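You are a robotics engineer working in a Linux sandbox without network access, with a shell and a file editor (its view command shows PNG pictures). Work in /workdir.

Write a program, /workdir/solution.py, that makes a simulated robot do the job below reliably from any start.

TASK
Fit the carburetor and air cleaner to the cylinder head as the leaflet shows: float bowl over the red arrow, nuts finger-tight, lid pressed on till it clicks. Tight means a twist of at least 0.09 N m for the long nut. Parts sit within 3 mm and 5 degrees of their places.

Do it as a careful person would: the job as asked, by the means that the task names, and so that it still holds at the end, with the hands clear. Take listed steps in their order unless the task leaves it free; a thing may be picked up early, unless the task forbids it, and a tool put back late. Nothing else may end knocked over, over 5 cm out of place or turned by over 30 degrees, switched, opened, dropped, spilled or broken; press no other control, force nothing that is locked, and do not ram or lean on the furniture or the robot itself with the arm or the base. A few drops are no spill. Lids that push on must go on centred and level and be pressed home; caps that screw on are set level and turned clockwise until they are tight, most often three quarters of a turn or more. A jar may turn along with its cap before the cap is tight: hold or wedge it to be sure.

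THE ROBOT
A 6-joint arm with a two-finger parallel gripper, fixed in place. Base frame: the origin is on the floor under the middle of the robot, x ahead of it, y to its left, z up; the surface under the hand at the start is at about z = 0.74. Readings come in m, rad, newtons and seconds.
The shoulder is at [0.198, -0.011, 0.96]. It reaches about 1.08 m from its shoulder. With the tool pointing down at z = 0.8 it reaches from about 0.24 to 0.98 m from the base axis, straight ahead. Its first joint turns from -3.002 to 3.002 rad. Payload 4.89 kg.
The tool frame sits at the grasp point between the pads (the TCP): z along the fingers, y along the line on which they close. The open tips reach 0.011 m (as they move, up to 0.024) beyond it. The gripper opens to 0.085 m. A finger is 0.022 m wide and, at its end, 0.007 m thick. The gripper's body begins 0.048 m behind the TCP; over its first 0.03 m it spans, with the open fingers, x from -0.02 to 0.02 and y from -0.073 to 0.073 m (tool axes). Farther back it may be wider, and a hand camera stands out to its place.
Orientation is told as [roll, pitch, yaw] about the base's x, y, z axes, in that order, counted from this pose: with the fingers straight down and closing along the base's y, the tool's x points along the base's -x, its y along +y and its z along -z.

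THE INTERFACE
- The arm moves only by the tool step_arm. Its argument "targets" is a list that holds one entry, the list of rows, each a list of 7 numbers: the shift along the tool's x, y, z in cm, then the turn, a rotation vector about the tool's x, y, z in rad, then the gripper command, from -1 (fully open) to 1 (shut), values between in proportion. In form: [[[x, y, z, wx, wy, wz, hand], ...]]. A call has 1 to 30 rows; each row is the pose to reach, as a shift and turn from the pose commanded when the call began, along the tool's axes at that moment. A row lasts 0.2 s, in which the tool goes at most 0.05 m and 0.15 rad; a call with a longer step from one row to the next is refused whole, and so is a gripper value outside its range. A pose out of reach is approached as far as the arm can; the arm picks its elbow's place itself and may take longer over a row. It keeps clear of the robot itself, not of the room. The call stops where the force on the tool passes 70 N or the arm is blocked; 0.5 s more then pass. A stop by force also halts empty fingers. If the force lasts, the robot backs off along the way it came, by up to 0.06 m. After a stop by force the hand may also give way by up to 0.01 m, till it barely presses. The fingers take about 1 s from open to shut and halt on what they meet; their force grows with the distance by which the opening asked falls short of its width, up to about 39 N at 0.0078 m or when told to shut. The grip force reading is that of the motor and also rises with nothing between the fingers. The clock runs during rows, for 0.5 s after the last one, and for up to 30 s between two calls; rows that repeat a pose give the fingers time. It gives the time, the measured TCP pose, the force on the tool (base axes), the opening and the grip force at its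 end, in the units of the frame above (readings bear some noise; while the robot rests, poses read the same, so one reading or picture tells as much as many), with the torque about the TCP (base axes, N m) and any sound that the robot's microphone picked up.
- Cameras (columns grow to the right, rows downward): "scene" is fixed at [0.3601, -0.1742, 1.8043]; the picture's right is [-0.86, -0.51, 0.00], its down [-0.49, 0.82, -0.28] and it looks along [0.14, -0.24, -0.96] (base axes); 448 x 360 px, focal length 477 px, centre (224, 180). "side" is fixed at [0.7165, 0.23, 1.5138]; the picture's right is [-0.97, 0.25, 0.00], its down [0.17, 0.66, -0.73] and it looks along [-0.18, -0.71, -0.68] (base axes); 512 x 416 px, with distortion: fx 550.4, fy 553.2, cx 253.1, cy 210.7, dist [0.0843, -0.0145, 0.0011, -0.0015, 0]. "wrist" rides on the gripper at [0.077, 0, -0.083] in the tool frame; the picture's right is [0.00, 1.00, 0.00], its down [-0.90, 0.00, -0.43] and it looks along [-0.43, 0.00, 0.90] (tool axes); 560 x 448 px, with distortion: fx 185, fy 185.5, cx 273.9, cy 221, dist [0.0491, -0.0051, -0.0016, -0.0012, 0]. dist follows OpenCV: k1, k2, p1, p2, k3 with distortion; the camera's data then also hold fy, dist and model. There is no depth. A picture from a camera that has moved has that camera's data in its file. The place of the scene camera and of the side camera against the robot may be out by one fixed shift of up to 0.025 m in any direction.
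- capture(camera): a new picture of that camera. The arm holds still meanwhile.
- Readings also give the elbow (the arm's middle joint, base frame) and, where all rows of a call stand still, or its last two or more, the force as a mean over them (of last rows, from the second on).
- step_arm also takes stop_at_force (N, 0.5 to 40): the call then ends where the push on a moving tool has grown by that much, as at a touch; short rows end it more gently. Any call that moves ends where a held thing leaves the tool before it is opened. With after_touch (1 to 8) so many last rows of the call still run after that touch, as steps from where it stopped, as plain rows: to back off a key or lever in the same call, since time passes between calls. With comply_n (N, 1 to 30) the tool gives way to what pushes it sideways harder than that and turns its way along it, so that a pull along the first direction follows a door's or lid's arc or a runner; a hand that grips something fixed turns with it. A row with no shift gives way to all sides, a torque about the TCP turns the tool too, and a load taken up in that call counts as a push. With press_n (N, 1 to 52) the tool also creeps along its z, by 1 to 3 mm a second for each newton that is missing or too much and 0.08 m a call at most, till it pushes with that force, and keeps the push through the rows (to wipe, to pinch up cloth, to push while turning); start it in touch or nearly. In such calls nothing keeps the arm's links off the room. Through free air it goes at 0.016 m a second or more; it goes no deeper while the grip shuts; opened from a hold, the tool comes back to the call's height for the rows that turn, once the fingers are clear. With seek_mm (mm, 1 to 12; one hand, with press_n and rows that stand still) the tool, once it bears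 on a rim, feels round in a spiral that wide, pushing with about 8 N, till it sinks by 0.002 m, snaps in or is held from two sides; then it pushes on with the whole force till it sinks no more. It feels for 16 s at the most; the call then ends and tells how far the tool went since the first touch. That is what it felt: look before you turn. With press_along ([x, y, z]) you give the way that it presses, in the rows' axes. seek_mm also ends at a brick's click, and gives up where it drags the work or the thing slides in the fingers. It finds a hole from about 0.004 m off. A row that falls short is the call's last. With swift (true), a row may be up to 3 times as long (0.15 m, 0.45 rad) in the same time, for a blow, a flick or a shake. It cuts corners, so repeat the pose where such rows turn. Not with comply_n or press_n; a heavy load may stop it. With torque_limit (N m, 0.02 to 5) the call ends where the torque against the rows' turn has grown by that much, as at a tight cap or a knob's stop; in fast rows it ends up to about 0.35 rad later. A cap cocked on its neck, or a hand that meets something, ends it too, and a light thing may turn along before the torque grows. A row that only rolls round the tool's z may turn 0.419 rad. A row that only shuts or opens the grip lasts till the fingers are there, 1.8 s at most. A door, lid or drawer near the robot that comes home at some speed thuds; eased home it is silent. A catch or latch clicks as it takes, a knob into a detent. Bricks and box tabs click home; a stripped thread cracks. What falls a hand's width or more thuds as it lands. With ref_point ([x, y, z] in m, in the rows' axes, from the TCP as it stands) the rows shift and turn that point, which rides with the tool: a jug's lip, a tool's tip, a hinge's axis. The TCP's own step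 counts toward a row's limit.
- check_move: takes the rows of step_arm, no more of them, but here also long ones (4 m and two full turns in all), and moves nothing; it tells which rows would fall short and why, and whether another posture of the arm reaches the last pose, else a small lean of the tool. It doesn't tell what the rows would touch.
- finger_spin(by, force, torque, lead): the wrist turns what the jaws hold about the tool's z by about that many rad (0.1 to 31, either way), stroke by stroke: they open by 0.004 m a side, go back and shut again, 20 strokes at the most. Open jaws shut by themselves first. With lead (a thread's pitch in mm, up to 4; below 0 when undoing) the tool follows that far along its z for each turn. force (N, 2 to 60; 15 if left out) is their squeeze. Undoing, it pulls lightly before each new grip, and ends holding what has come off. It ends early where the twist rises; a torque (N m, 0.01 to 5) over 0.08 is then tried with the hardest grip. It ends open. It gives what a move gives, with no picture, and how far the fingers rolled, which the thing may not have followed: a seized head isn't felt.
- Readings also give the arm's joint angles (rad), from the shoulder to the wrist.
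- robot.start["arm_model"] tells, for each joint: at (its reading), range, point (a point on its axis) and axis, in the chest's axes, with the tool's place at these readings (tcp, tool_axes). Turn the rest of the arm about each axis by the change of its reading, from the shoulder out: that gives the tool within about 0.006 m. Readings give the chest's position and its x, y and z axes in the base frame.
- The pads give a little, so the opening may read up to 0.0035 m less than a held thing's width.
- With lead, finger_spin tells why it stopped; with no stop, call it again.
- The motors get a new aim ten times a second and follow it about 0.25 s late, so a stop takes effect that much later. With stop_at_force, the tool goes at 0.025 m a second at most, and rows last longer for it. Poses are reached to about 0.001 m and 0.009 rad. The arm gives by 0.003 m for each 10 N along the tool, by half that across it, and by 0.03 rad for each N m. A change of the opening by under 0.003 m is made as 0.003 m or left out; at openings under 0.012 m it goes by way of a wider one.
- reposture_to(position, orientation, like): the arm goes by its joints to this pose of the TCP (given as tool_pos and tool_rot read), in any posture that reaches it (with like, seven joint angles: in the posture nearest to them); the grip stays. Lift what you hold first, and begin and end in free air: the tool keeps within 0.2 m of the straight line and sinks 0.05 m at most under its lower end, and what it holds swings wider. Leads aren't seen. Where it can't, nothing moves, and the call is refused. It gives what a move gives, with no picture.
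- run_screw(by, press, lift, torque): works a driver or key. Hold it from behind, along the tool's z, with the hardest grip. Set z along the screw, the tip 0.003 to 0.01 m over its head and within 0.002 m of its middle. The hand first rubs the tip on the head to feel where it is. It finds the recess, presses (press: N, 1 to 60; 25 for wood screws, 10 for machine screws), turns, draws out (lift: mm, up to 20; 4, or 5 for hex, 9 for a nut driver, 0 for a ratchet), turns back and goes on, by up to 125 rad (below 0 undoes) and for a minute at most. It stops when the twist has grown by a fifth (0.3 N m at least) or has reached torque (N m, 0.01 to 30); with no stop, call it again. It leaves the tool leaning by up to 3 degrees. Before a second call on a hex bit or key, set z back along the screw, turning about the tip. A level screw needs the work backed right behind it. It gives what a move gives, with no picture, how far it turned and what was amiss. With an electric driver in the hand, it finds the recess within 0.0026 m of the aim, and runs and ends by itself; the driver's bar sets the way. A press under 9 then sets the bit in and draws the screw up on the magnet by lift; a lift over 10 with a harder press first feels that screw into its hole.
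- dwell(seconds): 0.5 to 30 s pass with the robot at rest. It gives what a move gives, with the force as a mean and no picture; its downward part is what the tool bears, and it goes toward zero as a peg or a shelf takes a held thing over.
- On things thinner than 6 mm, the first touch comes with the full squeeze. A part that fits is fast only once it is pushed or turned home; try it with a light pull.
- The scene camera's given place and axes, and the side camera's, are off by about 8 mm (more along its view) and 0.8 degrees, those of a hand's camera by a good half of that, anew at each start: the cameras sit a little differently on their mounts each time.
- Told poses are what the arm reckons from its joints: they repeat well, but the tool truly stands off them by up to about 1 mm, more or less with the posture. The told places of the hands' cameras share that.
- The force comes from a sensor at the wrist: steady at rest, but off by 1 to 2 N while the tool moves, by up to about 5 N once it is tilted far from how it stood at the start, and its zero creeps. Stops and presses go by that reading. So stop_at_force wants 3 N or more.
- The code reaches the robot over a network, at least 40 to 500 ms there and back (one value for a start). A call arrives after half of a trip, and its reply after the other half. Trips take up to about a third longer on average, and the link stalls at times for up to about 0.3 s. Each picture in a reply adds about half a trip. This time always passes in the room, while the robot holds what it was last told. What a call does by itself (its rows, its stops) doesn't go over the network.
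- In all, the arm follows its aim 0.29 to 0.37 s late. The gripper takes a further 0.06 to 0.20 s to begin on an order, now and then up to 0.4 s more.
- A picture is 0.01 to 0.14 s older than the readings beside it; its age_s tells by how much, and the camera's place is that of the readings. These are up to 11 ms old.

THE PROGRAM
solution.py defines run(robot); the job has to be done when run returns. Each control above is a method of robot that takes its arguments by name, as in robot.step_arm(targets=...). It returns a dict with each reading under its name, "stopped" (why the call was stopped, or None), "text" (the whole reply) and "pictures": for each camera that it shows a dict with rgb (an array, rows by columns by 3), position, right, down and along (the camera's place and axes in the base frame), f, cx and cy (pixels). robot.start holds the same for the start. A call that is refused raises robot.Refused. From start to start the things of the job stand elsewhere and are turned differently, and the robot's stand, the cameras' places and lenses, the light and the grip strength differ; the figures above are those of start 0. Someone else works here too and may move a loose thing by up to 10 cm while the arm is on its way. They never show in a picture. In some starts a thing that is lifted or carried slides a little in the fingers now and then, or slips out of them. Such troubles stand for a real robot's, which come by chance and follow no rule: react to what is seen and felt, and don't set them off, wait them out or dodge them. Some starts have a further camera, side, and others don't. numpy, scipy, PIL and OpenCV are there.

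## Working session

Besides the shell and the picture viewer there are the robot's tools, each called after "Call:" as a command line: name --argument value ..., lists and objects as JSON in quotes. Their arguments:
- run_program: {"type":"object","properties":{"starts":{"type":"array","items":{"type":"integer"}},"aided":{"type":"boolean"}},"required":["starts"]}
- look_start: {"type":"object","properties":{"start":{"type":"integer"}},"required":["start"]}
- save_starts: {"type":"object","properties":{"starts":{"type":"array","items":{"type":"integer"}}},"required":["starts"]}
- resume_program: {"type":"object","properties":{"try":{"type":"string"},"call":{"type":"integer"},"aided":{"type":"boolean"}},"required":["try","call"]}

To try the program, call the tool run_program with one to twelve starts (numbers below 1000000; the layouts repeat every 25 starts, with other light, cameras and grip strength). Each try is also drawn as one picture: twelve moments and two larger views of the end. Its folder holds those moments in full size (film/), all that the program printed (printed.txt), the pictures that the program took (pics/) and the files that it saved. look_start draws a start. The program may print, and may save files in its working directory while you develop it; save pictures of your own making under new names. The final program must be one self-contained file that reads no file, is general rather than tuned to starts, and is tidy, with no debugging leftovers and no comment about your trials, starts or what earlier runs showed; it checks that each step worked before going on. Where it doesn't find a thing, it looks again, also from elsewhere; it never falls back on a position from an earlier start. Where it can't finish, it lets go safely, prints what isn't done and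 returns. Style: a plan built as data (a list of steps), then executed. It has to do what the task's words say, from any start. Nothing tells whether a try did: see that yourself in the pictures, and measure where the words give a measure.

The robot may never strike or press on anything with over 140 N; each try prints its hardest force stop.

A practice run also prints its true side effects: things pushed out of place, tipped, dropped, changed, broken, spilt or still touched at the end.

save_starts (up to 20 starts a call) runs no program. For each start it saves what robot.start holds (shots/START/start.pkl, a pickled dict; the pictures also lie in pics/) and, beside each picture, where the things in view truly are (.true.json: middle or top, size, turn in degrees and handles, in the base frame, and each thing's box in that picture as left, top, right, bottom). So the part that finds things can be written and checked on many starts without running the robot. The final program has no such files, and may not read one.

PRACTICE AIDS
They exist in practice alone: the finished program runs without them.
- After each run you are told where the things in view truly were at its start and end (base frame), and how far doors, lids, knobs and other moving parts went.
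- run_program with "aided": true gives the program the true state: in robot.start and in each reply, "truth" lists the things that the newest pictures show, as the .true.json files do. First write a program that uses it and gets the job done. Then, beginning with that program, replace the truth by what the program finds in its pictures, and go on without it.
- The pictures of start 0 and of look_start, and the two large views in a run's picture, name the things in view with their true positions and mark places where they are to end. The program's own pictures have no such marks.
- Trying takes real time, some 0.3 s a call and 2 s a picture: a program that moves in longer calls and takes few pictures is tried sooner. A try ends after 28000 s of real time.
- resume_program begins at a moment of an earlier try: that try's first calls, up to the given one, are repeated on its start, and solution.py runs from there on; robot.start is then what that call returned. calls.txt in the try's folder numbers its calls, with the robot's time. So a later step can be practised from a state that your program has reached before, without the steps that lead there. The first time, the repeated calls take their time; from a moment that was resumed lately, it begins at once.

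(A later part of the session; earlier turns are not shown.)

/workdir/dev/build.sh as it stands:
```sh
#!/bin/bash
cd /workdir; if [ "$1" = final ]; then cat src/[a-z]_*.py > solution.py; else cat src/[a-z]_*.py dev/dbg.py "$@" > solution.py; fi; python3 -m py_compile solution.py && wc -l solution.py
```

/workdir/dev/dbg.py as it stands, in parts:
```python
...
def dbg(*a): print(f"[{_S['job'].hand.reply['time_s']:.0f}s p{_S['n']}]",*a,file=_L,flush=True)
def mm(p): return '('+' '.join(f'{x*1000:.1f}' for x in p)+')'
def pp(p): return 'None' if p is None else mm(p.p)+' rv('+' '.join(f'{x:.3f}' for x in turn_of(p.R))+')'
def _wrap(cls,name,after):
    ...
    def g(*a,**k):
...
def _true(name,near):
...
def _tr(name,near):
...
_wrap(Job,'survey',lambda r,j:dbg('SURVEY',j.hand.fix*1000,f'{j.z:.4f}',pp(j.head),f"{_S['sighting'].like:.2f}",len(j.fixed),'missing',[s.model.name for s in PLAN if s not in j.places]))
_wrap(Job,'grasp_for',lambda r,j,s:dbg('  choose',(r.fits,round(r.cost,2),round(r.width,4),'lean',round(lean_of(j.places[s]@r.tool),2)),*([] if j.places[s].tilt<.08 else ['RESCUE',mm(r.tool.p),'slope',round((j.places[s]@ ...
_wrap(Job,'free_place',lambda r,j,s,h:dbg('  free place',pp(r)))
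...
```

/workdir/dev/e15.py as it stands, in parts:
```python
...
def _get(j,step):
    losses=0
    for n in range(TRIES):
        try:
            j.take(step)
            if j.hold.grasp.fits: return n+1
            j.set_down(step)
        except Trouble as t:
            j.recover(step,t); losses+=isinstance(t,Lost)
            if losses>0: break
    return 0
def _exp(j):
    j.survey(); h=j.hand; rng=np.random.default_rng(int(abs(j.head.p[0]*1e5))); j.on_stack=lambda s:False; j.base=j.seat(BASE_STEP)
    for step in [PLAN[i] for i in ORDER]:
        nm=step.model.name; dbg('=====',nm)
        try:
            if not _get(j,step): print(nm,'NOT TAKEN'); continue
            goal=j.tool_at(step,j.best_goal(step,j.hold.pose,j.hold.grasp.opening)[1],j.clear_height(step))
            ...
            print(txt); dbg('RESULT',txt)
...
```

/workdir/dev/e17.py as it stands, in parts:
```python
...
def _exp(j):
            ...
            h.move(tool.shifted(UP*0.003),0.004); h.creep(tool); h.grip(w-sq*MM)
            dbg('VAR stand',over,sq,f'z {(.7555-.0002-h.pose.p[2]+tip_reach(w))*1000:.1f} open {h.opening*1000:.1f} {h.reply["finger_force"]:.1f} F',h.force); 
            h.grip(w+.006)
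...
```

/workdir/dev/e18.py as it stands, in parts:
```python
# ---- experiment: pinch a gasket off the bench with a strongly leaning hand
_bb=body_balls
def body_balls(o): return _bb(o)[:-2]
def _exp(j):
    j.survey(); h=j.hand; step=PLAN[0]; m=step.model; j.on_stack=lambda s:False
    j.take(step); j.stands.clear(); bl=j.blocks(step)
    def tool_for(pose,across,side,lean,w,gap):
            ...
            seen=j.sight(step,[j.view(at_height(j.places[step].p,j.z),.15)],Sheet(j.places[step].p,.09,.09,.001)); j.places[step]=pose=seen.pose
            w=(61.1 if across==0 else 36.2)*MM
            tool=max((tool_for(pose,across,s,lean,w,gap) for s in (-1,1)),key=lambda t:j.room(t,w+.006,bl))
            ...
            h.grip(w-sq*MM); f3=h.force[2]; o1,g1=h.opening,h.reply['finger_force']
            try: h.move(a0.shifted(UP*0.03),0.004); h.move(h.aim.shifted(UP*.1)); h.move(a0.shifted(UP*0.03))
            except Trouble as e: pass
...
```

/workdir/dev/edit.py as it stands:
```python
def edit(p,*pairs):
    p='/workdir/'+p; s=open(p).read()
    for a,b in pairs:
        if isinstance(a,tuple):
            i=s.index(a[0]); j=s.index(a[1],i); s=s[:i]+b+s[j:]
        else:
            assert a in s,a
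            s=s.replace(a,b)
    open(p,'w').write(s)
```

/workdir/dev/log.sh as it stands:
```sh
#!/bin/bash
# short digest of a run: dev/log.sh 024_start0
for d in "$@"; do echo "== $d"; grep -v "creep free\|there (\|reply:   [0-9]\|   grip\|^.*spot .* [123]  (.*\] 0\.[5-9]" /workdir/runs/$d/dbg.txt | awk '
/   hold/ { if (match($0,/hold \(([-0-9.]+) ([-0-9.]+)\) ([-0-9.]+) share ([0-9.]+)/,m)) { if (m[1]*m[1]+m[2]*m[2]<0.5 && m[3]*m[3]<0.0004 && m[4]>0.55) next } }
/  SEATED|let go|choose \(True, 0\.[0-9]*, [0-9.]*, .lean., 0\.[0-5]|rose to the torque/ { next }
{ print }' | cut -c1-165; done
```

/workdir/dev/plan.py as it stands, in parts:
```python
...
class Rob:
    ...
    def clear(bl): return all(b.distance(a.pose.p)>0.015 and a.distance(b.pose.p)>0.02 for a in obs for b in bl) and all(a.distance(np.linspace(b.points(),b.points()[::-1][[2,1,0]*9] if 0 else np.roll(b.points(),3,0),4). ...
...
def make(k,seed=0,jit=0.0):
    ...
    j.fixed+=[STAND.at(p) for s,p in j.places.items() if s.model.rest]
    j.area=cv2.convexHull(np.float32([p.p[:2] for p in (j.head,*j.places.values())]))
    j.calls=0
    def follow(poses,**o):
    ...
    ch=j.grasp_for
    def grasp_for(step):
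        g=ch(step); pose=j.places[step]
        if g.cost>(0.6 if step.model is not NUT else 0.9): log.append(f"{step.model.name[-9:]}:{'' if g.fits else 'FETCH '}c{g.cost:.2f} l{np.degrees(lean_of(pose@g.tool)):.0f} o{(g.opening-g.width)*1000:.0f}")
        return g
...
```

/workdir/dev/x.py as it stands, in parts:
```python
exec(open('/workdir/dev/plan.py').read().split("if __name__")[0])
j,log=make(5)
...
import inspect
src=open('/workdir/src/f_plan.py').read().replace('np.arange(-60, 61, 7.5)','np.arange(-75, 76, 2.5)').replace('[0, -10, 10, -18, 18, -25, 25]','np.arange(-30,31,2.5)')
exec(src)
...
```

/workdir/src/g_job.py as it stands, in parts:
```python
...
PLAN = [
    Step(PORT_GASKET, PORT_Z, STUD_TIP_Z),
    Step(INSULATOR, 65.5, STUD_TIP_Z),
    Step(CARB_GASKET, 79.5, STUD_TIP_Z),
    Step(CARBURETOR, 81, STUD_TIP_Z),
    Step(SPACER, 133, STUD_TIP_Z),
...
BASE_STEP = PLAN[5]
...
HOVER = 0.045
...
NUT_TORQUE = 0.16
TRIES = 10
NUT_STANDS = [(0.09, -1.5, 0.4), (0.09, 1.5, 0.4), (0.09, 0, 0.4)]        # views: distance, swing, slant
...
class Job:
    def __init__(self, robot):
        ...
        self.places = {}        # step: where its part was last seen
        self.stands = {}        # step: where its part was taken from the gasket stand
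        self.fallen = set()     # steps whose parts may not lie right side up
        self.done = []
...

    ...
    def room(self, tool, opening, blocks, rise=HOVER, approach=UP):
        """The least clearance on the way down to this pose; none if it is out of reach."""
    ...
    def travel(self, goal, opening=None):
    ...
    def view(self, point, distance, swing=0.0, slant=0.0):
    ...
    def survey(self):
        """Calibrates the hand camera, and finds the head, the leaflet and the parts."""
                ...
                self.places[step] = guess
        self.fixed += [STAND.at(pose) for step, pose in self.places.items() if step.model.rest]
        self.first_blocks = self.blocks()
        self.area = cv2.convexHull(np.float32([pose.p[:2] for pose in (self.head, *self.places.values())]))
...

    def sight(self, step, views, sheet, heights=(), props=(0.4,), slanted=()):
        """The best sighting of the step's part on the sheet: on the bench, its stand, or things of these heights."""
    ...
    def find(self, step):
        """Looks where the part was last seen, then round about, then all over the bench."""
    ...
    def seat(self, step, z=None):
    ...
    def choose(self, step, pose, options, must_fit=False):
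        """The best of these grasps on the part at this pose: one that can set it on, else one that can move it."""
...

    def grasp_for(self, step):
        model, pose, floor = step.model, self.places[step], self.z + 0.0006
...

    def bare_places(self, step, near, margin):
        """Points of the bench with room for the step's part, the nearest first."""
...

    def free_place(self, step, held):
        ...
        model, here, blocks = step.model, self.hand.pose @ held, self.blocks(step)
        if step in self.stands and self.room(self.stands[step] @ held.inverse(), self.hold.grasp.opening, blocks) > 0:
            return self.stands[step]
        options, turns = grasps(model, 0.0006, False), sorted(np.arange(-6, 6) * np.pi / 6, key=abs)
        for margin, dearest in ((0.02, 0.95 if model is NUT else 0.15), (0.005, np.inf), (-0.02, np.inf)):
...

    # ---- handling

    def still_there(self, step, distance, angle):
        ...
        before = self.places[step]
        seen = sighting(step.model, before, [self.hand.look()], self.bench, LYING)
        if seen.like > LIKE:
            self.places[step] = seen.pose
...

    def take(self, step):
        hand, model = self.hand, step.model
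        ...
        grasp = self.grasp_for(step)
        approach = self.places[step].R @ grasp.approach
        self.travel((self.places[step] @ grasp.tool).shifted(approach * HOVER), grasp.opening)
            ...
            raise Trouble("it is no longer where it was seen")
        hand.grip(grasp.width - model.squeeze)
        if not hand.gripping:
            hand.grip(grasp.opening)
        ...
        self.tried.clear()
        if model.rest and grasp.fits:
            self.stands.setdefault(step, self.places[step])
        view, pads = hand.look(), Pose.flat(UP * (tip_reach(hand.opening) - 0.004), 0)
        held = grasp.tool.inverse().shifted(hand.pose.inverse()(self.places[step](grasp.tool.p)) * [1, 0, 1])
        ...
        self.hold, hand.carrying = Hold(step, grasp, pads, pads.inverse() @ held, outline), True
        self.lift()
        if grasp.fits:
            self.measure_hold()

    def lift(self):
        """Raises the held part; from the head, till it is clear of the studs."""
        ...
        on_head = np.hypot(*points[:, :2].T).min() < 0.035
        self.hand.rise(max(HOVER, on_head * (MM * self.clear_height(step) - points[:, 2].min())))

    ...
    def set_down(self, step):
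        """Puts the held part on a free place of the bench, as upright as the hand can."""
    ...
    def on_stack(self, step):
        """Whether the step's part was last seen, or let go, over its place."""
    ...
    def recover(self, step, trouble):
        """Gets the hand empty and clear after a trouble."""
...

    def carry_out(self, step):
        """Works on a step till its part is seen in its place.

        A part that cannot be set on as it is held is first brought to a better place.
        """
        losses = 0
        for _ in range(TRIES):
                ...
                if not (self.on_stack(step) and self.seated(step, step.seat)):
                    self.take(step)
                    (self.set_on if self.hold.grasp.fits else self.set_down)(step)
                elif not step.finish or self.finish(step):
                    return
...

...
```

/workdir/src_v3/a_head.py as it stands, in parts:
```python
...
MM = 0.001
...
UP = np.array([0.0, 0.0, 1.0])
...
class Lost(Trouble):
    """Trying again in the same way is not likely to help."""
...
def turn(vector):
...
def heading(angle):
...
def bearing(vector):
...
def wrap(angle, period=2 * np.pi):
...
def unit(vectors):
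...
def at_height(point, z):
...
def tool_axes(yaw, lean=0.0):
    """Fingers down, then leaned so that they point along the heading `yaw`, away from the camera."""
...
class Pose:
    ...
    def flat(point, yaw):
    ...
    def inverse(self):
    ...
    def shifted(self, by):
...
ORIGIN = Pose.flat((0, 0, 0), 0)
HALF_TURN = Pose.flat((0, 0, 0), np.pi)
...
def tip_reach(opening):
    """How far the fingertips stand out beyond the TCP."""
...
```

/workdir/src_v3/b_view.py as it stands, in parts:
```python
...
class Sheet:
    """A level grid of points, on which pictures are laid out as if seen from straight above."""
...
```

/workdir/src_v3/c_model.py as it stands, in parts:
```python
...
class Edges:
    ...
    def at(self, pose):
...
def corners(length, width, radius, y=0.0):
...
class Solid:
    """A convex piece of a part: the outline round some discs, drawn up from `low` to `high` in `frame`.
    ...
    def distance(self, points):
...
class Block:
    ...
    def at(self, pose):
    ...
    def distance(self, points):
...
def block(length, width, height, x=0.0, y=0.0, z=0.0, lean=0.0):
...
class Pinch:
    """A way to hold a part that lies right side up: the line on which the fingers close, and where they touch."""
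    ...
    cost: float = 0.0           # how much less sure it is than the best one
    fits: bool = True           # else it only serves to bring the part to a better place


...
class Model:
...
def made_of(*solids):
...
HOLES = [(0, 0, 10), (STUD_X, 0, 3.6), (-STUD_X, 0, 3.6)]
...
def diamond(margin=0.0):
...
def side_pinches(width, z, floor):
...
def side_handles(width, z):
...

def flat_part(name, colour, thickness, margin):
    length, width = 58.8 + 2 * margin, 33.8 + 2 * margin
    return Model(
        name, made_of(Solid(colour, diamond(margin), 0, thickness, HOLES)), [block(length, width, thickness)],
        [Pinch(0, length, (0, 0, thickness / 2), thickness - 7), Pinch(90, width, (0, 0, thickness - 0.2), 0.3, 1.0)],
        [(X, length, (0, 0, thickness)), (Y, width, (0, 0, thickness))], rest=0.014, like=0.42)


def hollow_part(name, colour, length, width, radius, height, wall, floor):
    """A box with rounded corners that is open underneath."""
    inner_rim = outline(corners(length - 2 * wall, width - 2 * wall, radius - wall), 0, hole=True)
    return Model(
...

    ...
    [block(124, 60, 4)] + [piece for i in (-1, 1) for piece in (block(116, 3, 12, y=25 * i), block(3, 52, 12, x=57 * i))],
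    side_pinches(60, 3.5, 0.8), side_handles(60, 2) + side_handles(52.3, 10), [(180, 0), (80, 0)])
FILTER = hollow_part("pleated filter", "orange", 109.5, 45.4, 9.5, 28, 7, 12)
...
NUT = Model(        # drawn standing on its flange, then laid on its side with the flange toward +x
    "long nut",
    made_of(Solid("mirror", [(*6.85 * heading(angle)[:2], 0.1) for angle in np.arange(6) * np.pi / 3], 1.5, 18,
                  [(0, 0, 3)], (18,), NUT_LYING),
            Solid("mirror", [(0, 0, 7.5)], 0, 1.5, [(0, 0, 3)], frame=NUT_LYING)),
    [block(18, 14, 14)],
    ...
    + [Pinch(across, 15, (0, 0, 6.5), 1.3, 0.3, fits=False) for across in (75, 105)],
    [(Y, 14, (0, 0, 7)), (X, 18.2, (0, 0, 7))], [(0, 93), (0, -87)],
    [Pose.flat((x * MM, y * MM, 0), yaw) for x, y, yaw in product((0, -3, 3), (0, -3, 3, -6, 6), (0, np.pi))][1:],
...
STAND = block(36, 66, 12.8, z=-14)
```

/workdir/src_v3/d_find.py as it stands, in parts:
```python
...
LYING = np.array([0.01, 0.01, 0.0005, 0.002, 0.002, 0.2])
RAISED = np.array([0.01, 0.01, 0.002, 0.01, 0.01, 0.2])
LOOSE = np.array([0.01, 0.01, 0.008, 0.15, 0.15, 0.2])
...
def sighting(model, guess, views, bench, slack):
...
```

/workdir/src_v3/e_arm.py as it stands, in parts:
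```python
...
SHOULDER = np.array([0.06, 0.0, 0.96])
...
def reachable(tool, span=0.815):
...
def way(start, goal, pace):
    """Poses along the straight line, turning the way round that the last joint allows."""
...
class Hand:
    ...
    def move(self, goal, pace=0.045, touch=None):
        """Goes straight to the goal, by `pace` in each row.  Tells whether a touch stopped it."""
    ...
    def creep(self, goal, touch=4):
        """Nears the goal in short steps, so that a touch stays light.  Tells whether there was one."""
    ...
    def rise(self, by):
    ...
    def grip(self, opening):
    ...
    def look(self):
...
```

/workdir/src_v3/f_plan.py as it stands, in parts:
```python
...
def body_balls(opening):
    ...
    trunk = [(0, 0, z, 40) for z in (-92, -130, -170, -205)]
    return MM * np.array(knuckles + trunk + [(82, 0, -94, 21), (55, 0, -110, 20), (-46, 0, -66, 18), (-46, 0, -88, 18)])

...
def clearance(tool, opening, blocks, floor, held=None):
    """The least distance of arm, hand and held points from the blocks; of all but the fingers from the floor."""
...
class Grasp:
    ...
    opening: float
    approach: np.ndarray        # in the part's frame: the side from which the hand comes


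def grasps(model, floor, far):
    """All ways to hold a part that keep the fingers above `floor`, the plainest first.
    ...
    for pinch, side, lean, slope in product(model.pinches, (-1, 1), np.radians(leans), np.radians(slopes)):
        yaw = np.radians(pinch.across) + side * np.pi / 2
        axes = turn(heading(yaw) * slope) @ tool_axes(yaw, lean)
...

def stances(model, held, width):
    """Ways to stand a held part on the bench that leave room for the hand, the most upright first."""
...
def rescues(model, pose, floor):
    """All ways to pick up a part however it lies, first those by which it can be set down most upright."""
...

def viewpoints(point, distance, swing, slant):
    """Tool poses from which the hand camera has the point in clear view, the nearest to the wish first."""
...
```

```bash
cd /workdir && python3 - <<'E'
exec(open('dev/edit.py').read())
edit('src/c_model.py',
("    fits: bool = True           # else it only serves to bring the part to a better place\n",
 "    fits: bool = True           # else it only serves to bring the part to a better place\n"
 "    skims: bool = False         # the fingertips must bear on what the part lies on\n"
 "    steepest: float = 60.0      # degrees: the hand leans between -60 and this\n"),
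(("def flat_part","def hollow_part"),'''def flat_part(name, colour, thickness, margin):
    """A plate from the gasket stand.  On a bare top, the rounded fingertips only get a thin one with their corners."""
    length, width = 58.8 + 2 * margin, 33.8 + 2 * margin
    off_top = Pinch(90, width - 2, (0, 0, thickness - 1.2), 0, 1.0, False, True, 60 if thickness > 3 else -50)
    return Model(
        name, made_of(Solid(colour, diamond(margin), 0, thickness, HOLES)), [block(length, width, thickness)],
        [Pinch(0, length, (0, 0, thickness / 2), thickness - 7), off_top],
        [(X, length, (0, 0, thickness - 2)), (Y, width - 2, (0, 0, thickness - 2))], rest=0.014, like=0.42)


'''),
("side_pinches(60, 3.5, 0.8), side_handles(60, 2)","side_pinches(52.3, 11, 5.6), side_handles(60, 1)"),
("    [(Y, 14, (0, 0, 7)), (X, 18.2, (0, 0, 7))], [(0, 93), (0, -87)],",
 "    [(turn(X * angle) @ Y, 14, (0, 0, 7)) for angle in np.arange(6) * np.pi / 6] + [(X, 18.2, (0, 0, 7))],\n    [(0, 93), (0, -87)],"),
)
edit('src/f_plan.py',
("[(82, 0, -94, 21), (55, 0, -110, 20), (-46, 0, -66, 18), (-46, 0, -88, 18)]","[(82, 0, -94, 21), (55, 0, -110, 20)]"),
("    approach: np.ndarray        # in the part's frame: the side from which the hand comes\n",
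 "    approach: np.ndarray        # in the part's frame: the side from which the hand comes\n"
 "    skims: bool = False         # from there the hand feels its way down till the fingertips bear\n"),
(("        yaw = np.radians(pinch.across) + side","def stances"),'''        deepest = MM * pinch.floor if pinch.skims else max(MM * pinch.floor, floor)
        if deepest > MM * (pinch.floor + 2) or lean > np.radians(pinch.steepest) or (slope and pinch.skims):
            continue
        yaw = np.radians(pinch.across) + side * np.pi / 2
        axes = turn(heading(yaw) * slope) @ tool_axes(yaw, lean)
        width = MM * pinch.width / np.cos(slope)
        touch = MM * np.array(pinch.touch) - UP * width / 2 * abs(np.sin(slope))
        cover = min(MM * pinch.touch[2] - deepest, 0.006 if slope else 1)
        if slope and touch[2] - cover - (width / 2 + 0.012) * abs(np.sin(slope)) < floor:
            continue
        sine, cosine = abs(np.sin(lean)), np.cos(lean)
        inward = min(0.011, cover / (2 * sine + 1e-9))
        on_pad = [np.sign(lean) * (0.011 - inward), 0, tip_reach(width) - (cover - inward * sine) / cosine]
        tool = Pose(touch - axes @ on_pad + UP * 0.0025 * pinch.skims, axes)
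        cost = pinch.cost + lean ** 2 + 0.1 * (lean > 0) + 3 * abs(slope) + 0.5 * bool(slope)
        found += [Grasp(tool, width, pinch.fits and not slope, cost + extra, width + gap, UP, pinch.skims)
                  for gap, extra in ((0.014, 0), (0.008, 0.05), (0.005, 0.3))]
    return sorted(found, key=lambda grasp: grasp.cost)


'''),
("def viewpoints(",'''def fingertips_on(point, opening):
    """Tool poses that have the lowest edge of the fingertips on this point, the most upright first."""
    for lean, yaw in product((0, -0.3, -0.6, -0.9), np.arange(12) * np.pi / 6):
        axes = tool_axes(bearing(point - SHOULDER) + yaw, lean)
        yield Pose(point - axes @ [0.011 * np.sign(lean), 0, tip_reach(opening)], axes)


def viewpoints('''),
)
edit('src/g_job.py',
("TRIES = 10","TRIES = 14"),
("        self.stands = {}        # step: where its part was taken from the gasket stand\n","        self.stands = {}        # step: its part's place on the gasket stand\n"),
("        self.fixed += [STAND.at(pose) for step, pose in self.places.items() if step.model.rest]\n",
 "        self.stands = {step: pose for step, pose in self.places.items() if pose.p[2] > self.z + 0.008}\n"
 "        self.fixed += [STAND.at(pose) for pose in self.stands.values()]\n"),
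(("    def grasp_for","    def bare_places"),'''    def grasp_for(self, step, pose):
        """The best grasp on the step's part at this pose, or None."""
        floor = self.z + 0.0006
        for far in (False, True) if pose.tilt < 0.08 else ():
            grasp = self.choose(step, pose, grasps(step.model, floor - pose.p[2], far))
            if grasp:
                return grasp
        return self.choose(step, pose, rescues(step.model, pose, floor + 0.0006))

'''),
("        if step in self.stands and self.room(self.stands[step] @ held.inverse(), self.hold.grasp.opening, blocks) > 0:\n            return self.stands[step]\n",
'''        stands = [stand @ end for stand in self.stands.values() for end in (ORIGIN, HALF_TURN)
                  if model.rest and all(piece.distance(stand(UP * 0.001)) > 0.001 for piece in blocks)]
        rooms = [self.room(stand.shifted(UP * 0.003) @ held.inverse(), self.hold.grasp.opening, blocks) for stand in stands]
        if max(rooms, default=0) > 0:
            return stands[np.argmax(rooms)]
'''),
("    # ---- handling\n",'''    def way_out(self, step, top, opening):
        """The first and the last tool pose of a stroke that draws the step's part, by its top, into the open."""
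        model, pose, blocks = step.model, self.places[step], self.blocks(step)
        points, options = pose(model.points) + UP * 0.004, grasps(model, 0.0006, False)
        tools = [tool for tool in fingertips_on(top + UP * 0.003, opening) if self.room(tool, opening, blocks) > 0.001]

        def gaps(motion):
            return np.array([piece.distance(motion(points)).min() for piece in blocks])

        least = np.minimum(gaps(ORIGIN), 0.005) - 0.002
        goals = [point for point in self.bare_places(step, top, 0.025) if 0.025 < np.hypot(*(point - top)[:2]) < 0.2]
        for point, turned in product(goals, (0, 0.8, -0.8, 1.5)):
            motions = [Pose.flat(top + share * at_height(point - top, 0), share * turned) @ Pose.flat(-top, 0)
                       for share in np.linspace(0.1, 1, 10)]
            if all((gaps(motion) > least).all() for motion in motions):
                if self.choose(step, Pose.flat(point, pose.yaw + turned), options):
                    for tool in tools:
                        if all(reachable(motion @ tool) and clearance(motion @ tool, opening, blocks, self.z) > 0.001
                               for motion in motions):
                            return tool, motions[-1] @ tool
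        raise Lost("it cannot be reached")

    # ---- handling
'''),
("        seen = sighting(step.model, before, [self.hand.look()], self.bench, LYING)\n",
 "        seen = sighting(step.model, before, [self.hand.look()], self.bench, LYING if before.tilt < 0.08 else TUMBLED)\n"),
(("    def take(self, step):","        approach = self.places"),'''    def drag(self, step):
        """Draws a part that cannot be gripped where it lies into the open, with the fingertips on its top."""
        hand, model, pose = self.hand, step.model, self.places[step]
        opening, top = 0.004 if model is NUT else 0.02, at_height(pose(model.centre), pose(model.corners)[:, 2].max())
        first, last = self.way_out(step, top, opening)
        self.travel(first.shifted(UP * 0.015), opening)
        self.fallen.add(step)
        self.tried.clear()
        hand.move(first.shifted(UP * (self.z - top[2] - 0.003)), 0.002, touch=4)
        last = last.shifted(UP * (hand.aim.p[2] - last.p[2]))
        hand.follow(way(hand.aim, last, 0.008), press_n=7, press_along=(-UP @ hand.aim.R).tolist())
        self.places[step] = last @ first.inverse().shifted(first.R.T @ UP * (first.p[2] - last.p[2])) @ pose
        hand.rise(HOVER)

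    def take(self, step, grasp):
        hand, model = self.hand, step.model
'''),
("        hand.grip(grasp.width - model.squeeze)\n","        if grasp.skims:\n            hand.creep(tool.shifted(-UP * 0.005))\n            hand.follow([hand.aim.shifted(-UP * 0.002)] * 3)\n        hand.grip(grasp.width - model.squeeze)\n"),
("        if model.rest and grasp.fits:\n            self.stands.setdefault(step, self.places[step])\n","        if step in self.stands and step not in self.fallen:\n            self.stands[step] = self.places[step]\n"),
("    def carry_out(self, step):",'''    def advance(self, step):
        """Takes the step's part and sets it on; or, where that cannot be done at once, brings it to a better place."""
        if not self.on_stack(step):
            self.find(step)
        grasp = self.grasp_for(step, self.places[step])
        if grasp is None or len(self.tried) > 2:
            self.drag(step)
        else:
            self.take(step, grasp)
            (self.set_on if grasp.fits else self.set_down)(step)

    def carry_out(self, step):'''),
('''        """Works on a step till its part is seen in its place.

        A part that cannot be set on as it is held is first brought to a better place.
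        """
''','''        """Works on a step till its part is seen in its place."""
'''),
("                    self.take(step)\n                    (self.set_on if self.hold.grasp.fits else self.set_down)(step)\n","                    self.advance(step)\n"),
)
edit('src/d_find.py',("RAISED = ","TUMBLED = np.array([0.01, 0.01, 0.0005, 0.002, 0.002, 0.01])\nRAISED = "))
edit('dev/dbg.py',
("_wrap(Job,'grasp_for',lambda r,j,s:dbg('  choose',(r.fits,","_wrap(Job,'way_out',lambda r,j,s,*a:dbg('  way out',pp(r[0]),pp(r[1])))\n_wrap(Job,'drag',lambda r,j,s:dbg('  dragged',pp(j.places[s]),mm(j.hand.pose.p)))\n_wrap(Job,'grasp_for',lambda r,j,s,p:dbg('  NO GRASP') if r is None else dbg('  choose',(r.fits,"),
)
edit('dev/plan.py',("    def grasp_for(step):\n        g=ch(step); pose=j.places[step]\n        if g.cost","    def grasp_for(step,pose):\n        g=ch(step,pose)\n        if g is None: log.append('NO GRASP')\n        elif g.cost"),
("    j.area=cv2","    j.stands={s:p for s,p in j.places.items() if s.model.rest}; j.first_blocks=j.blocks()\n    j.area=cv2"))
edit('dev/e15.py',("            j.take(step)\n            if j.hold.grasp.fits: return n+1\n            j.set_down(step)\n","            j.advance(step)\n            if j.hold: return n+1\n"),("j.on_stack=lambda s:False;","j.on_stack=lambda s:False; j.set_on=lambda s:None;"))
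E
grep -n "def drag" -A16 src/g_job.py | tail -6; dev/build.sh; export OMP_NUM_THREADS=1 OPENBLAS_NUM_THREADS=1; python3 dev/plan.py "range(25)" "[0]"
```

```text
424-        self.places[step] = last @ first.inverse().shifted(first.R.T @ UP * (first.p[2] - last.p[2])) @ pose
425-        hand.rise(HOVER)
426-
427-    def take(self, step, grasp):
428-        hand, model = self.hand, step.model
429-        approach = self.places[step].R @ grasp.approach
1910 solution.py
0/0 6s 
1/0 8s tor block:c0.64 l23 o14 | long nut:FETCH c2.36 l0 o14
2/0 8s 
3/0 15s eaner lid:FETCH c3.41 l18 o14
4/0 8s cer plate:FETCH c3.04 l0 o14
5/0 8s arburetor:FETCH c4.39 l51 o14
6/0 9s or gasket:c0.83 l8 o5 | arburetor:FETCH c2.71 l45 o14 | long nut:FETCH c2.03 l0 o14
7/0 8s tor block:c0.91 l30 o14 | long nut:FETCH c2.26 l23 o14
8/0 10s cer plate:c0.71 l15 o14 | long nut:FETCH c2.04 l0 o14
9/0 6s 
10/0 7s cer plate:c0.74 l15 o8
11/0 12s long nut:FETCH c2.01 l0 o14 | long nut:FETCH c2.05 l0 o14
12/0 7s 
13/0 6s 
14/0 7s 
15/0 9s long nut:FETCH c2.00 l0 o14
16/0 8s long nut:c1.09 l23 o14 | long nut:FETCH c2.02 l0 o14
17/0 10s long nut:FETCH c2.24 l23 o14 | eaner lid:FETCH c4.12 l26 o14
18/0 6s long nut:c1.11 l23 o14
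19/0 11s long nut:FETCH c2.15 l15 o14
20/0 5s long nut:c0.96 l23 o14
21/0 6s 
22/0 8s long nut:c0.97 l23 o14
23/0 7s tor block:c0.78 l30 o14
24/0 14s long nut:FETCH c2.15 l15 o14
```

```bash
cd /workdir && python3 - <<'E'
exec(open('dev/edit.py').read())
edit('src/g_job.py',
('''        """The first and the last tool pose of a stroke that draws the step's part, by its top, into the open."""''',
 '''        """A tool pose on the top of the step's part, and a motion along the bench that brings both into the open."""'''),
("return tool, motions[-1] @ tool","return tool, motions[-1]"),
(("        first, last = self.way_out","        hand.rise(HOVER)\n\n    def take"),'''        tool, motion = self.way_out(step, top, opening)
        self.travel(tool.shifted(UP * 0.015), opening)
        self.fallen.add(step)
        self.tried.clear()
        hand.move(tool.shifted(UP * (self.z - top[2] - 0.003)), 0.002, touch=4)
        hand.follow(way(hand.aim, motion @ hand.aim, 0.008), press_n=7, press_along=(-UP @ hand.aim.R).tolist())
        self.places[step] = motion @ pose
'''))
E
cat > dev/e19.py <<'E'

# ---- experiment: drag parts; fetch flat parts off the bench
def _exp(j):
    j.survey(); h=j.hand; j.on_stack=lambda s:False; j.set_on=lambda s:None; j.base=j.seat(BASE_STEP)
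    for i in (0,4,6,5,10,1,3):
        step=PLAN[i]; m=step.model; dbg('=====',m.name)
        try:
            if m.rest:
                j.advance(step); st=j.stands; j.stands={}; j.set_down(step); j.stands=st
            j.find(step); a=_tr(m.name,j.places[step].p); j.drag(step); h.look()
            dbg('RESULT',m.name,a,'->',_tr(m.name,j.places[step].p),'want',mm(j.places[step](m.centre)),round(np.degrees(j.places[step].yaw)))
            if m.rest:
                j.advance(step); h.look(); dbg('RESULT fetched',_tr(m.name,j.places[step].p))
        except Trouble as t: dbg('RESULT trouble',t); j.recover(step,t)
Job.run=_exp
E
dev/build.sh dev/e19.py
```

```text
1924 solution.py
```

Call:
run_program --starts '[14]' --aided true

```text
start 14: the program ran to its end; ended at 446 s after 153 calls; force stops 0; side effects: none; picture: runs/044_start14/film.png
truly, at the start (base frame, m): port gasket middle [0.771, 0.48, 0.755], turned -114.0 degrees; insulator block middle [0.587, 0.471, 0.747], turned -44.0 degrees; carburetor gasket middle [0.83, 0.453, 0.755], turned -114.0 degrees; carburetor middle [0.844, 0.238, 0.766], turned -50.0 degrees; spacer plate middle [0.889, 0.426, 0.756], turned -114.0 degrees; air cleaner base middle [0.595, 0.19, 0.746], turned -82.0 degrees; pleated filter middle [0.84, -0.158, 0.754], turned 172.0 degrees; foam pad middle [0.799, 0.065, 0.744], turned 156.0 degrees; long nut middle [0.784, -0.037, 0.747], turned -106.0 degrees; long nut middle [0.654, 0.069, 0.747], turned -157.0 degrees; air cleaner lid middle [0.593, -0.087, 0.761], turned -175.0 degrees
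truly, at the end (base frame, m): port gasket middle [0.771, 0.48, 0.755], turned -114.0 degrees; insulator block middle [0.608, 0.462, 0.747], turned -44.0 degrees; carburetor gasket middle [0.83, 0.453, 0.755], turned -114.0 degrees; carburetor middle [0.85, 0.203, 0.766], turned -50.0 degrees; spacer plate middle [0.886, 0.424, 0.756], turned -114.0 degrees; air cleaner base middle [0.563, 0.153, 0.746], turned -82.0 degrees; pleated filter middle [0.84, -0.158, 0.754], turned 172.0 degrees; foam pad middle [0.799, 0.065, 0.744], turned 156.0 degrees; long nut middle [0.782, -0.036, 0.747], turned -104.0 degrees; long nut middle [0.654, 0.069, 0.747], turned -157.0 degrees; air cleaner lid middle [0.622, -0.088, 0.761], turned -175.0 degrees; carburetor leaflet middle [1.062, 0.213, 0.873], turned -91.0 degrees; gasket stand middle [0.83, 0.453, 0.747], turned -114.0 degrees; masking tape middle [1.07, -0.15, 0.752], turned -90.0 degrees
port gasket: there is no free place to set it down
spacer plate: there is no free place to set it down
```

```bash
cd /workdir && dev/log.sh 044_start14 | grep -v "spot "
```

```text
== 044_start14
[73s p12] SURVEY [ 0.315  0.668 -3.716 -7.609  6.91   5.507] 0.7406 (714.9 299.4 740.2) rv(0.001 0.001 -1.571) 0.77 12 missing []
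[73s p12] ===== port gasket
[96s p17] !! TROUBLE free_place there is no free place to set it down
[96s p17] RESULT trouble there is no free place to set it down
[96s p17]   recover port gasket held (770.2 479.5 812.6)
[111s p17] !! TROUBLE free_place there is no free place to set it down
[126s p17] !! TROUBLE free_place there is no free place to set it down
[140s p17] !! TROUBLE free_place there is no free place to set it down
[172s p17]     reply: stopped in row 13: touch as was asked; the c   (-180.0 55.3 14.4) [0.2, 0.5, 1.2] 0.0612
[177s p17] ===== spacer plate
[203s p22] !! TROUBLE free_place there is no free place to set it down
[203s p22] RESULT trouble there is no free place to set it down
[203s p22]   recover spacer plate held (886.3 427.4 816.6)
[230s p22] !! TROUBLE free_place there is no free place to set it down
[258s p22] !! TROUBLE free_place there is no free place to set it down
[288s p22] !! TROUBLE move the arm fell short of a pose
[288s p22]    short: at (882.0 425.1 922.7) rv(3.043 -0.656 0.221) goal (885.0 426.4 951.6) rv(3.039 -0.655 0.202) gap (0.029133597156721456, 0.013226015140798872) q
[288s p22]     would fall short: row 1 (row 1: joint 3 at its end (1 is at the shoulder); short by 0.025 m and 0.017 rad; no clear posture reaches the last pose from
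[306s p22]     reply: stopped in row 19: touch as was asked; the c   (-124.5 169.9 14.2) [0.3, 0.6, 1.2] 0.0588
[311s p22] ===== long nut
[343s p25]   way out (783.2 -37.8 781.4) rv(0.082 3.141 0.000) (-1.5 29.3 0.0) rv(0.000 0.000 0.000)
[358s p25]     reply: stopped in row 13: touch as was asked; the c   (783.5 -37.7 778.1) [0.1, 0.4, 1.6] 0.0036
[362s p25]   dragged (781.7 -8.5 739.6) rv(-0.000 -0.000 1.299) (781.7 -8.3 819.6)
[362s p26] RESULT long nut TRUE (784 -37 747) y-106 t93 -> TRUE (782 -36 747) y-104 t93 want (781.7 -8.5 746.6) 74
[362s p26] ===== air cleaner base
[368s p27]   way out (594.6 189.3 771.1) rv(0.532 -3.096 -0.000) (-32.9 -37.8 0.0) rv(0.000 0.000 0.000)
[374s p27]     reply: stopped in row 11: touch as was asked; the c   (594.3 189.2 768.2) [-0.1, 0.5, 1.0] 0.0199
[378s p27]   dragged (561.7 151.5 740.0) rv(-0.000 -0.000 1.707) (561.9 152.1 810.5)
[378s p28] RESULT air cleaner base TRUE (595 190 746) y-82 t0 -> TRUE (563 153 746) y-82 t0 want (561.7 151.5 742.0) 98
[378s p28] ===== air cleaner lid
[384s p29]   way out (592.0 -87.9 810.3) rv(0.257 3.131 0.000) (29.7 -0.6 0.0) rv(0.000 0.000 0.000)
[390s p29]     reply: stopped in row 11: touch as was asked; the c   (591.4 -88.1 807.1) [0.3, 0.4, 1.4] 0.0204
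[393s p29]   dragged (621.7 -88.5 740.2) rv(0.000 -0.001 0.084) (621.4 -88.2 849.6)
[393s p30] RESULT air cleaner lid TRUE (593 -87 761) y-175 t0 -> TRUE (622 -88 761) y-175 t0 want (621.7 -88.5 761.7) 5
[393s p30] ===== insulator block
[408s p32]   way out (578.5 461.3 781.1) rv(1.117 -2.936 -0.000) (23.2 -9.8 0.0) rv(0.000 0.000 0.000)
[415s p32]     reply: stopped in row 12: touch as was asked; the c   (578.7 461.4 778.1) [-0.5, -0.3, 1.6] 0.0204
[420s p32]   dragged (601.7 451.5 740.0) rv(-0.000 -0.000 -0.761) (601.4 451.4 823.0)
[420s p33] RESULT insulator block TRUE (587 471 747) y-44 t0 -> TRUE (608 462 747) y-44 t0 want (601.7 451.5 747.0) -44
[420s p33] ===== carburetor
[434s p35]   way out (854.8 250.6 819.0) rv(0.478 -3.105 -0.000) (6.9 -39.1 0.0) rv(0.000 0.000 0.000)
[441s p35]     reply: stopped in row 11: touch as was asked; the c   (854.9 249.8 816.2) [0.1, 0.5, 1.0] 0.0204
[446s p35]   dragged (857.9 208.2 739.9) rv(-0.000 -0.000 -0.864) (862.4 211.6 861.6)
[446s p36] RESULT carburetor TRUE (844 238 766) y-50 t0 -> TRUE (850 203 766) y-50 t0 want (861.7 211.5 765.9) -49
```

```bash
cd /workdir && python3 - <<'E'
exec(open('dev/edit.py').read())
edit('src/g_job.py',
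("    def lift(self):","    def lift(self, least):"),
("self.hand.rise(max(HOVER, on_head","self.hand.rise(max(least, on_head"),
("        self.lift()\n        if grasp.fits:","        self.lift(HOVER)\n        if grasp.fits:"),
("                    self.lift()\n","                    self.lift(0.015)\n"))
edit('src/c_model.py',
("for angle in np.arange(6) * np.pi / 6] + [(X, 18.2, (0, 0, 7))],","for angle in np.arange(6) * np.pi / 6]\n    + [(heading(angle), 18.5, (0, 0, 7)) for angle in np.arange(-2, 3) * np.pi / 6],"))
edit('dev/e19.py',("(0,4,6,5,10,1,3)","(0,2,4)"),("st=j.stands; j.stands={}; j.set_down(step); j.stands=st","j.free_place=lambda s,hd:Pose.flat(next(j.bare_places(s,h.pose.p,.03)),j.places[s].yaw+.5); j.set_down(step); del j.free_place"))
E
dev/build.sh dev/e19.py
```

```text
1925 solution.py
```

Call:
run_program --starts '[14]' --aided true

```text
start 14: the program ran to its end; ended at 370 s after 184 calls; force stops 1, the hardest at 70 N; side effects: none; picture: runs/045_start14/film.png
truly, at the start (base frame, m): port gasket middle [0.771, 0.48, 0.755], turned -114.0 degrees; insulator block middle [0.587, 0.471, 0.747], turned -44.0 degrees; carburetor gasket middle [0.83, 0.453, 0.755], turned -114.0 degrees; carburetor middle [0.844, 0.238, 0.766], turned -50.0 degrees; spacer plate middle [0.889, 0.426, 0.756], turned -114.0 degrees; air cleaner base middle [0.595, 0.19, 0.746], turned -82.0 degrees; pleated filter middle [0.84, -0.158, 0.754], turned 172.0 degrees; foam pad middle [0.799, 0.065, 0.744], turned 156.0 degrees; long nut middle [0.784, -0.037, 0.747], turned -106.0 degrees; long nut middle [0.654, 0.069, 0.747], turned -157.0 degrees; air cleaner lid middle [0.593, -0.087, 0.761], turned -175.0 degrees
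truly, at the end (base frame, m): port gasket middle [0.56, 0.315, 0.741], turned -84.0 degrees; insulator block middle [0.587, 0.471, 0.747], turned -44.0 degrees; carburetor gasket middle [0.873, 0.157, 0.741], turned -90.0 degrees; carburetor middle [0.844, 0.238, 0.766], turned -50.0 degrees; spacer plate middle [0.889, 0.426, 0.756], turned -114.0 degrees; air cleaner base middle [0.595, 0.19, 0.746], turned -82.0 degrees; pleated filter middle [0.84, -0.158, 0.754], turned 172.0 degrees; foam pad middle [0.799, 0.065, 0.744], turned 156.0 degrees; long nut middle [0.784, -0.037, 0.747], turned -106.0 degrees; long nut middle [0.654, 0.069, 0.747], turned -157.0 degrees; air cleaner lid middle [0.593, -0.087, 0.761], turned -175.0 degrees; gasket stand middle [0.83, 0.453, 0.747], turned -114.0 degrees; carburetor leaflet middle [1.062, 0.213, 0.873], turned -91.0 degrees; hank of rope middle [1.09, 0.72, 0.784], turned -84.0 degrees; hub cap middle [0.79, 0.795, 0.754], turned -90.0 degrees
port gasket: the fingers missed it
carburetor gasket: the fingers missed it
spacer plate: there is no clear way for the arm
```

```bash
cd /workdir && dev/log.sh 045_start14 | grep -v "spot "
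```

```text
== 045_start14
[71s p12] SURVEY [ 0.283  0.711 -3.672 -7.533  7.032  5.637] 0.7406 (714.8 299.3 739.9) rv(0.001 0.000 -1.571) 0.79 12 missing []
[71s p12] ===== port gasket
[106s p17]     reply: stopped in row 2: touch as was asked; the co   (-52.4 -152.9 5.6) [-0.3, 0.0, 0.6] 0.0612
[106s p17]     creep TOUCH (-52.4 -152.9 5.6) 0.1
[116s p18]   way out (561.4 351.7 769.4) rv(0.946 -2.996 -0.000) (0.3 -40.2 0.0) rv(0.000 0.000 0.000)
[121s p18]     reply: stopped in row 10: touch as was asked; the c   (561.5 351.7 765.6) [0.3, -0.1, 0.9] 0.0199
[126s p18]   dragged (561.7 311.5 740.8) rv(0.000 -0.000 1.641) (562.4 312.3 810.7)
[126s p19] RESULT port gasket TRUE (562 353 741) y-86 t0 -> TRUE (559 326 741) y-85 t0 want (561.7 311.5 741.6) 94
[156s p25]   choose (False, 3.86, 0.0344, 'lean', 0.92)
[178s p27]     reply: stopped in row 3: touch as was asked; the co   (557.9 336.9 761.9) [-0.7, -0.4, 0.3] 0.0484
[178s p27]     creep TOUCH (0.3 -0.3 0.2) 0.0 0.1
[181s p27]     reply: stopped in row 1: the held thing left the to   (557.6 338.0 763.0) [-1.0, -0.3, 0.9] 0.0283
[183s p27] !! TROUBLE take the fingers missed it
[183s p27] RESULT trouble the fingers missed it
[183s p27]   recover port gasket  (557.5 338.0 763.0)
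[185s p27] ===== carburetor gasket
[223s p32]     reply: stopped in row 2: touch as was asked; the co   (147.5 167.0 5.5) [0.3, 0.4, 1.1] 0.0612
[223s p32]     creep TOUCH (147.5 167.0 5.5) 0.7
[230s p33]   way out (881.3 152.0 769.5) rv(0.287 -3.128 -0.000) (-19.6 -20.5 0.0) rv(0.000 0.000 0.000)
[236s p33]     reply: stopped in row 4: the force on the tool pass   (866.4 137.3 765.4) [0.9, -0.3, 2.2] 0.0204
[238s p33]   dragged (861.7 131.5 740.9) rv(-0.000 -0.000 1.653) (866.7 137.4 810.4)
[238s p34] RESULT carburetor gasket TRUE (882 153 741) y-85 t0 -> TRUE (873 145 741) y-85 t0 want (861.7 131.5 741.7) 95
[278s p40]   choose (False, 3.86, 0.0344, 'lean', 0.92)
[308s p42] !! TROUBLE take the fingers missed it
[308s p42] RESULT trouble the fingers missed it
[308s p42]   recover carburetor gasket  (873.4 130.9 763.1)
[312s p42] ===== spacer plate
[342s p47] !! TROUBLE travel there is no clear way for the arm
[342s p47] RESULT trouble there is no clear way for the arm
[342s p47]   recover spacer plate held (886.1 426.7 816.9)
[346s p47] !! TROUBLE travel there is no clear way for the arm
[350s p47] !! TROUBLE travel there is no clear way for the arm
[354s p47] !! TROUBLE travel there is no clear way for the arm
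[366s p47]     reply: stopped in row 7: touch as was asked; the co   (-126.8 173.5 14.4) [0.3, 0.6, 1.3] 0.0588
```

```bash
cd /workdir && python3 - <<'E'
exec(open('dev/edit.py').read())
edit('dev/e18.py',
("_bb=body_balls\ndef body_balls(o): return _bb(o)[:-2]\n",""),
("j.take(step); j.stands.clear();","j.find(step); j.take(step,j.grasp_for(step,j.places[step])); j.stands.clear();"),
("(61.1 if across==0 else 36.2)","(61.1 if across==0 else 34.4)"),
("; h.move(h.aim.shifted(UP*.1)); h.move(a0.shifted(UP*0.03))",""),
(("VARS=[","\n"),"VARS=[(90,6,d,s,l) for _ in range(2) for l in (0.92,1.05,1.15) for d,s in ((0.5,4),(2,4),(1,2.5))]+[(0,6,.5,4,1.15)]*2+[(90,14,1,4,1.1)]*2"))
edit('src/g_job.py',
(("        hand.move(tool.shifted(UP * (self.z - top[2] - 0.003))","        self.places[step] = motion"),'''        if not hand.move(tool, 0.003, touch=4):
            hand.creep(tool.shifted(UP * (self.z - top[2] - 0.005)))
        hand.follow([hand.aim.shifted(-UP * 0.002)] * 3)
        hand.move(motion @ hand.aim, 0.005, touch=15)
'''))
E
dev/build.sh dev/e18.py
```

```text
1941 solution.py
```

Call:
run_program --starts '[14]' --aided true

```text
start 14: the program ran to its end; ended at 316 s after 158 calls; force stops 0; side effects: none; picture: runs/046_start14/film.png
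truly, at the start (base frame, m): port gasket middle [0.771, 0.48, 0.755], turned -114.0 degrees; insulator block middle [0.587, 0.471, 0.747], turned -44.0 degrees; carburetor gasket middle [0.83, 0.453, 0.755], turned -114.0 degrees; carburetor middle [0.844, 0.238, 0.766], turned -50.0 degrees; spacer plate middle [0.889, 0.426, 0.756], turned -114.0 degrees; air cleaner base middle [0.595, 0.19, 0.746], turned -82.0 degrees; pleated filter middle [0.84, -0.158, 0.754], turned 172.0 degrees; foam pad middle [0.799, 0.065, 0.744], turned 156.0 degrees; long nut middle [0.784, -0.037, 0.747], turned -106.0 degrees; long nut middle [0.654, 0.069, 0.747], turned -157.0 degrees; air cleaner lid middle [0.593, -0.087, 0.761], turned -175.0 degrees
truly, at the end (base frame, m): port gasket middle [0.573, -0.042, 0.741], turned -111.0 degrees; insulator block middle [0.587, 0.471, 0.747], turned -44.0 degrees; carburetor gasket middle [0.83, 0.453, 0.755], turned -114.0 degrees; carburetor middle [0.844, 0.238, 0.766], turned -50.0 degrees; spacer plate middle [0.889, 0.426, 0.756], turned -114.0 degrees; air cleaner base middle [0.595, 0.19, 0.746], turned -82.0 degrees; pleated filter middle [0.84, -0.158, 0.754], turned 172.0 degrees; foam pad middle [0.799, 0.065, 0.744], turned 156.0 degrees; long nut middle [0.784, -0.037, 0.747], turned -106.0 degrees; long nut middle [0.654, 0.069, 0.747], turned -157.0 degrees; air cleaner lid middle [0.593, -0.097, 0.761], turned -169.0 degrees
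```

```bash
cd /workdir && grep "VAR\|CRASH\|Error\|place" runs/046_start14/dbg.txt | cut -c1-150; grep "spot" runs/045_start14/dbg.txt | sed -n 2,6p
```

```text
[95s p17] place (0.0032101518049685238, (0.5816975506665223, 0.03149293378129403, 0.7406857719293799), 1.5707963267948966)
[137s p19] VAR (90, 6, 0.5, 4, 0.92) touch True -0.8 -0.8 F 0.7 0.4 3.3 open 40.8 30.7 0.1 -> 30.7 0.0 z (0.741, 0)
[174s p21] VAR (90, 6, 2, 4, 0.92) touch True -0.8 -0.8 F 3.0 9.2 11.3 open 40.8 30.7 0.0 -> 30.7 0.0 z (0.741, 0)
[212s p23] VAR (90, 6, 1, 2.5, 0.92) touch True -0.9 -1.0 F 0.5 3.3 5.2 open 40.4 32.9 0.0 -> 32.9 0.1 z (0.741, 0)
[250s p25] VAR (90, 6, 0.5, 4, 1.05) touch True -0.7 -0.7 F 0.5 0.3 3.6 open 40.8 30.7 0.0 -> 30.7 0.1 z (0.741, 0)
[288s p27] VAR (90, 6, 2, 4, 1.05) touch True -0.6 -0.7 F 3.5 10.2 12.3 open 40.8 28.3 1.3 -> 31.2 0.1 z (0.741, 0)
[304s p28] VAR no room 1.05
[306s p29] VAR no room 1.15
[306s p30] VAR no room 1.15
[306s p31] VAR no room 1.15
[306s p32] VAR no room 0.92
[306s p33] VAR no room 0.92
[306s p34] VAR no room 0.92
[306s p35] VAR no room 1.05
[306s p36] VAR no room 1.05
[306s p37] VAR no room 1.05
[306s p38] VAR no room 1.15
[306s p39] VAR no room 1.15
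[306s p40] VAR no room 1.15
[306s p41] VAR no room 1.15
[306s p42] VAR no room 1.15
[306s p43] VAR no room 1.1
[306s p44] VAR no room 1.1
[116s p18] spot port gasket 1  (561.4 351.7 740.8) [-0 -0 94] 0.90 w13.5  0s TRUE (562 353 741) y-86 t0
[140s p22] spot port gasket 3 FALLEN (558.3 325.4 741.6) [-1 -0 -85] 0.91 w23.5 /4.0 3s TRUE (559 326 741) y-85 t0
[156s p25] spot port gasket 4 FALLEN (558.4 325.3 741.2) [-1 0 -85] 0.91 w33.4 /15.7 4s TRUE (559 326 741) y-85 t0
[193s p28] spot carburetor gasket 1  (829.3 452.3 754.7) [0 -0 66] 0.83 w12.4 /2.2 0s TRUE (830 453 755) y-114 t0
[230s p33] spot carburetor gasket 1  (881.3 152.0 740.9) [-0 -0 95] 0.92 w13.8  0s TRUE (882 153 741) y-85 t0
```

```bash
cd /workdir && cat > dev/e18.py <<'E'

# ---- experiment: pinch a gasket off the bench with a strongly leaning hand
def _exp(j):
    j.survey(); h=j.hand; step=PLAN[0]; m=step.model; j.on_stack=lambda s:False
    j.find(step); j.take(step,j.grasp_for(step,j.places[step])); j.stands.clear(); bl=j.blocks(step)
    def tool_for(pose,side,lean,w,fw):
        yaw=pose.yaw+np.pi/2+side*np.pi/2
        ax=tool_axes(yaw,-lean); return Pose(at_height(pose.p,j.z)-heading(yaw)*fw*MM-ax@[-0.011,0,tip_reach(w)],ax)
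    def score(p,y): return min(max(j.room(tool_for(Pose.flat(p+d*heading(y),y),s,1.05,.035,0),.05,bl) for s in (-1,1)) for d in (-.025,0,.025))
    best=max(((score(p,y)+1e-3*min(b.distance(p) for b in bl),tuple(p),y) for p in list(j.bare_places(step,j.head.p,.04))[::3] for y in np.arange(6)*np.pi/6))
    home=Pose.flat(best[1],best[2]); dbg('place',best); j.free_place=lambda *a:home; j.set_down(step)
    for fw,depth,sq,lean in VARS:
        try:
            for _ in range(3):
                seen=j.sight(step,[j.view(at_height(j.places[step].p,j.z),.15)],Sheet(j.places[step].p,.09,.09,.001)); j.places[step]=pose=seen.pose
                if np.linalg.norm(pose.p-home.p)<.016: break
                mo=Pose.flat(at_height(home.p,0),wrap(home.yaw-pose.yaw,np.pi))@Pose.flat(-at_height(pose.p,0),0)
                j.way_out=lambda s,top,o:(next(fingertips_on(top+UP*.003,o)),mo); j.drag(step); j.fallen.clear()
            w=34.4*MM; t1=_true(m.name,pose.p)
            tool=max((tool_for(pose,s,lean,w,fw) for s in (-1,1)),key=lambda t:j.room(t,w+.006,bl))
            if j.room(tool,w+.006,bl)<=0: dbg('VAR no room',lean); continue
            j.travel(tool.shifted(UP*0.02),w+6*MM); f0=h.force[2]
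            h.move(tool.shifted(UP*0.003),0.004,touch=5); tch=h.creep(tool.shifted(-UP*0.004))
            a0=h.aim; fd=unit(at_height(tool.R[:,2],0))
            h.follow([h.aim.shifted(-UP*depth*MM)]*3); f2=h.force[2]
            off=(h.pose([-0.011,0,tip_reach(w)])-t1['centre'])@fd
            h.grip(w-sq*MM); f3=h.force[2]; o1,g1=h.opening,h.reply['finger_force']
            try: h.move(a0.shifted(UP*0.02),0.004)
            except Trouble as e: pass
            h.look(); t2=_true(m.name,pose.p)
            dbg('VAR',(fw,depth,sq,lean),f'off {off*1000:.1f} F {f2-f0:.1f} {f3-f0:.1f} open {o1*1000:.1f} {g1:.1f} -> {h.opening*1000:.1f} {h.reply["finger_force"]:.1f} z',t2['centre'][2],t2['tilt'],f"moved {(np.array(t2['centre'])-t1['centre'])@fd*1000:.0f} yaw {t2['yaw']-t1['yaw']:.0f}")
            if h.gripping: h.move(a0.shifted(UP*0.002),0.004,touch=5)
            h.grip(w+0.012); h.rise(0.04)
        except Trouble as e: dbg('VAR',(fw,depth,sq,lean),e); h.rise(0.04)
Job.run=_exp
VARS=[(fw,1,4,l) for l in (1.05,.9) for fw in (0,1.5,3,4.5,6,-2)]
E
dev/build.sh dev/e18.py
```

```text
1948 solution.py
```

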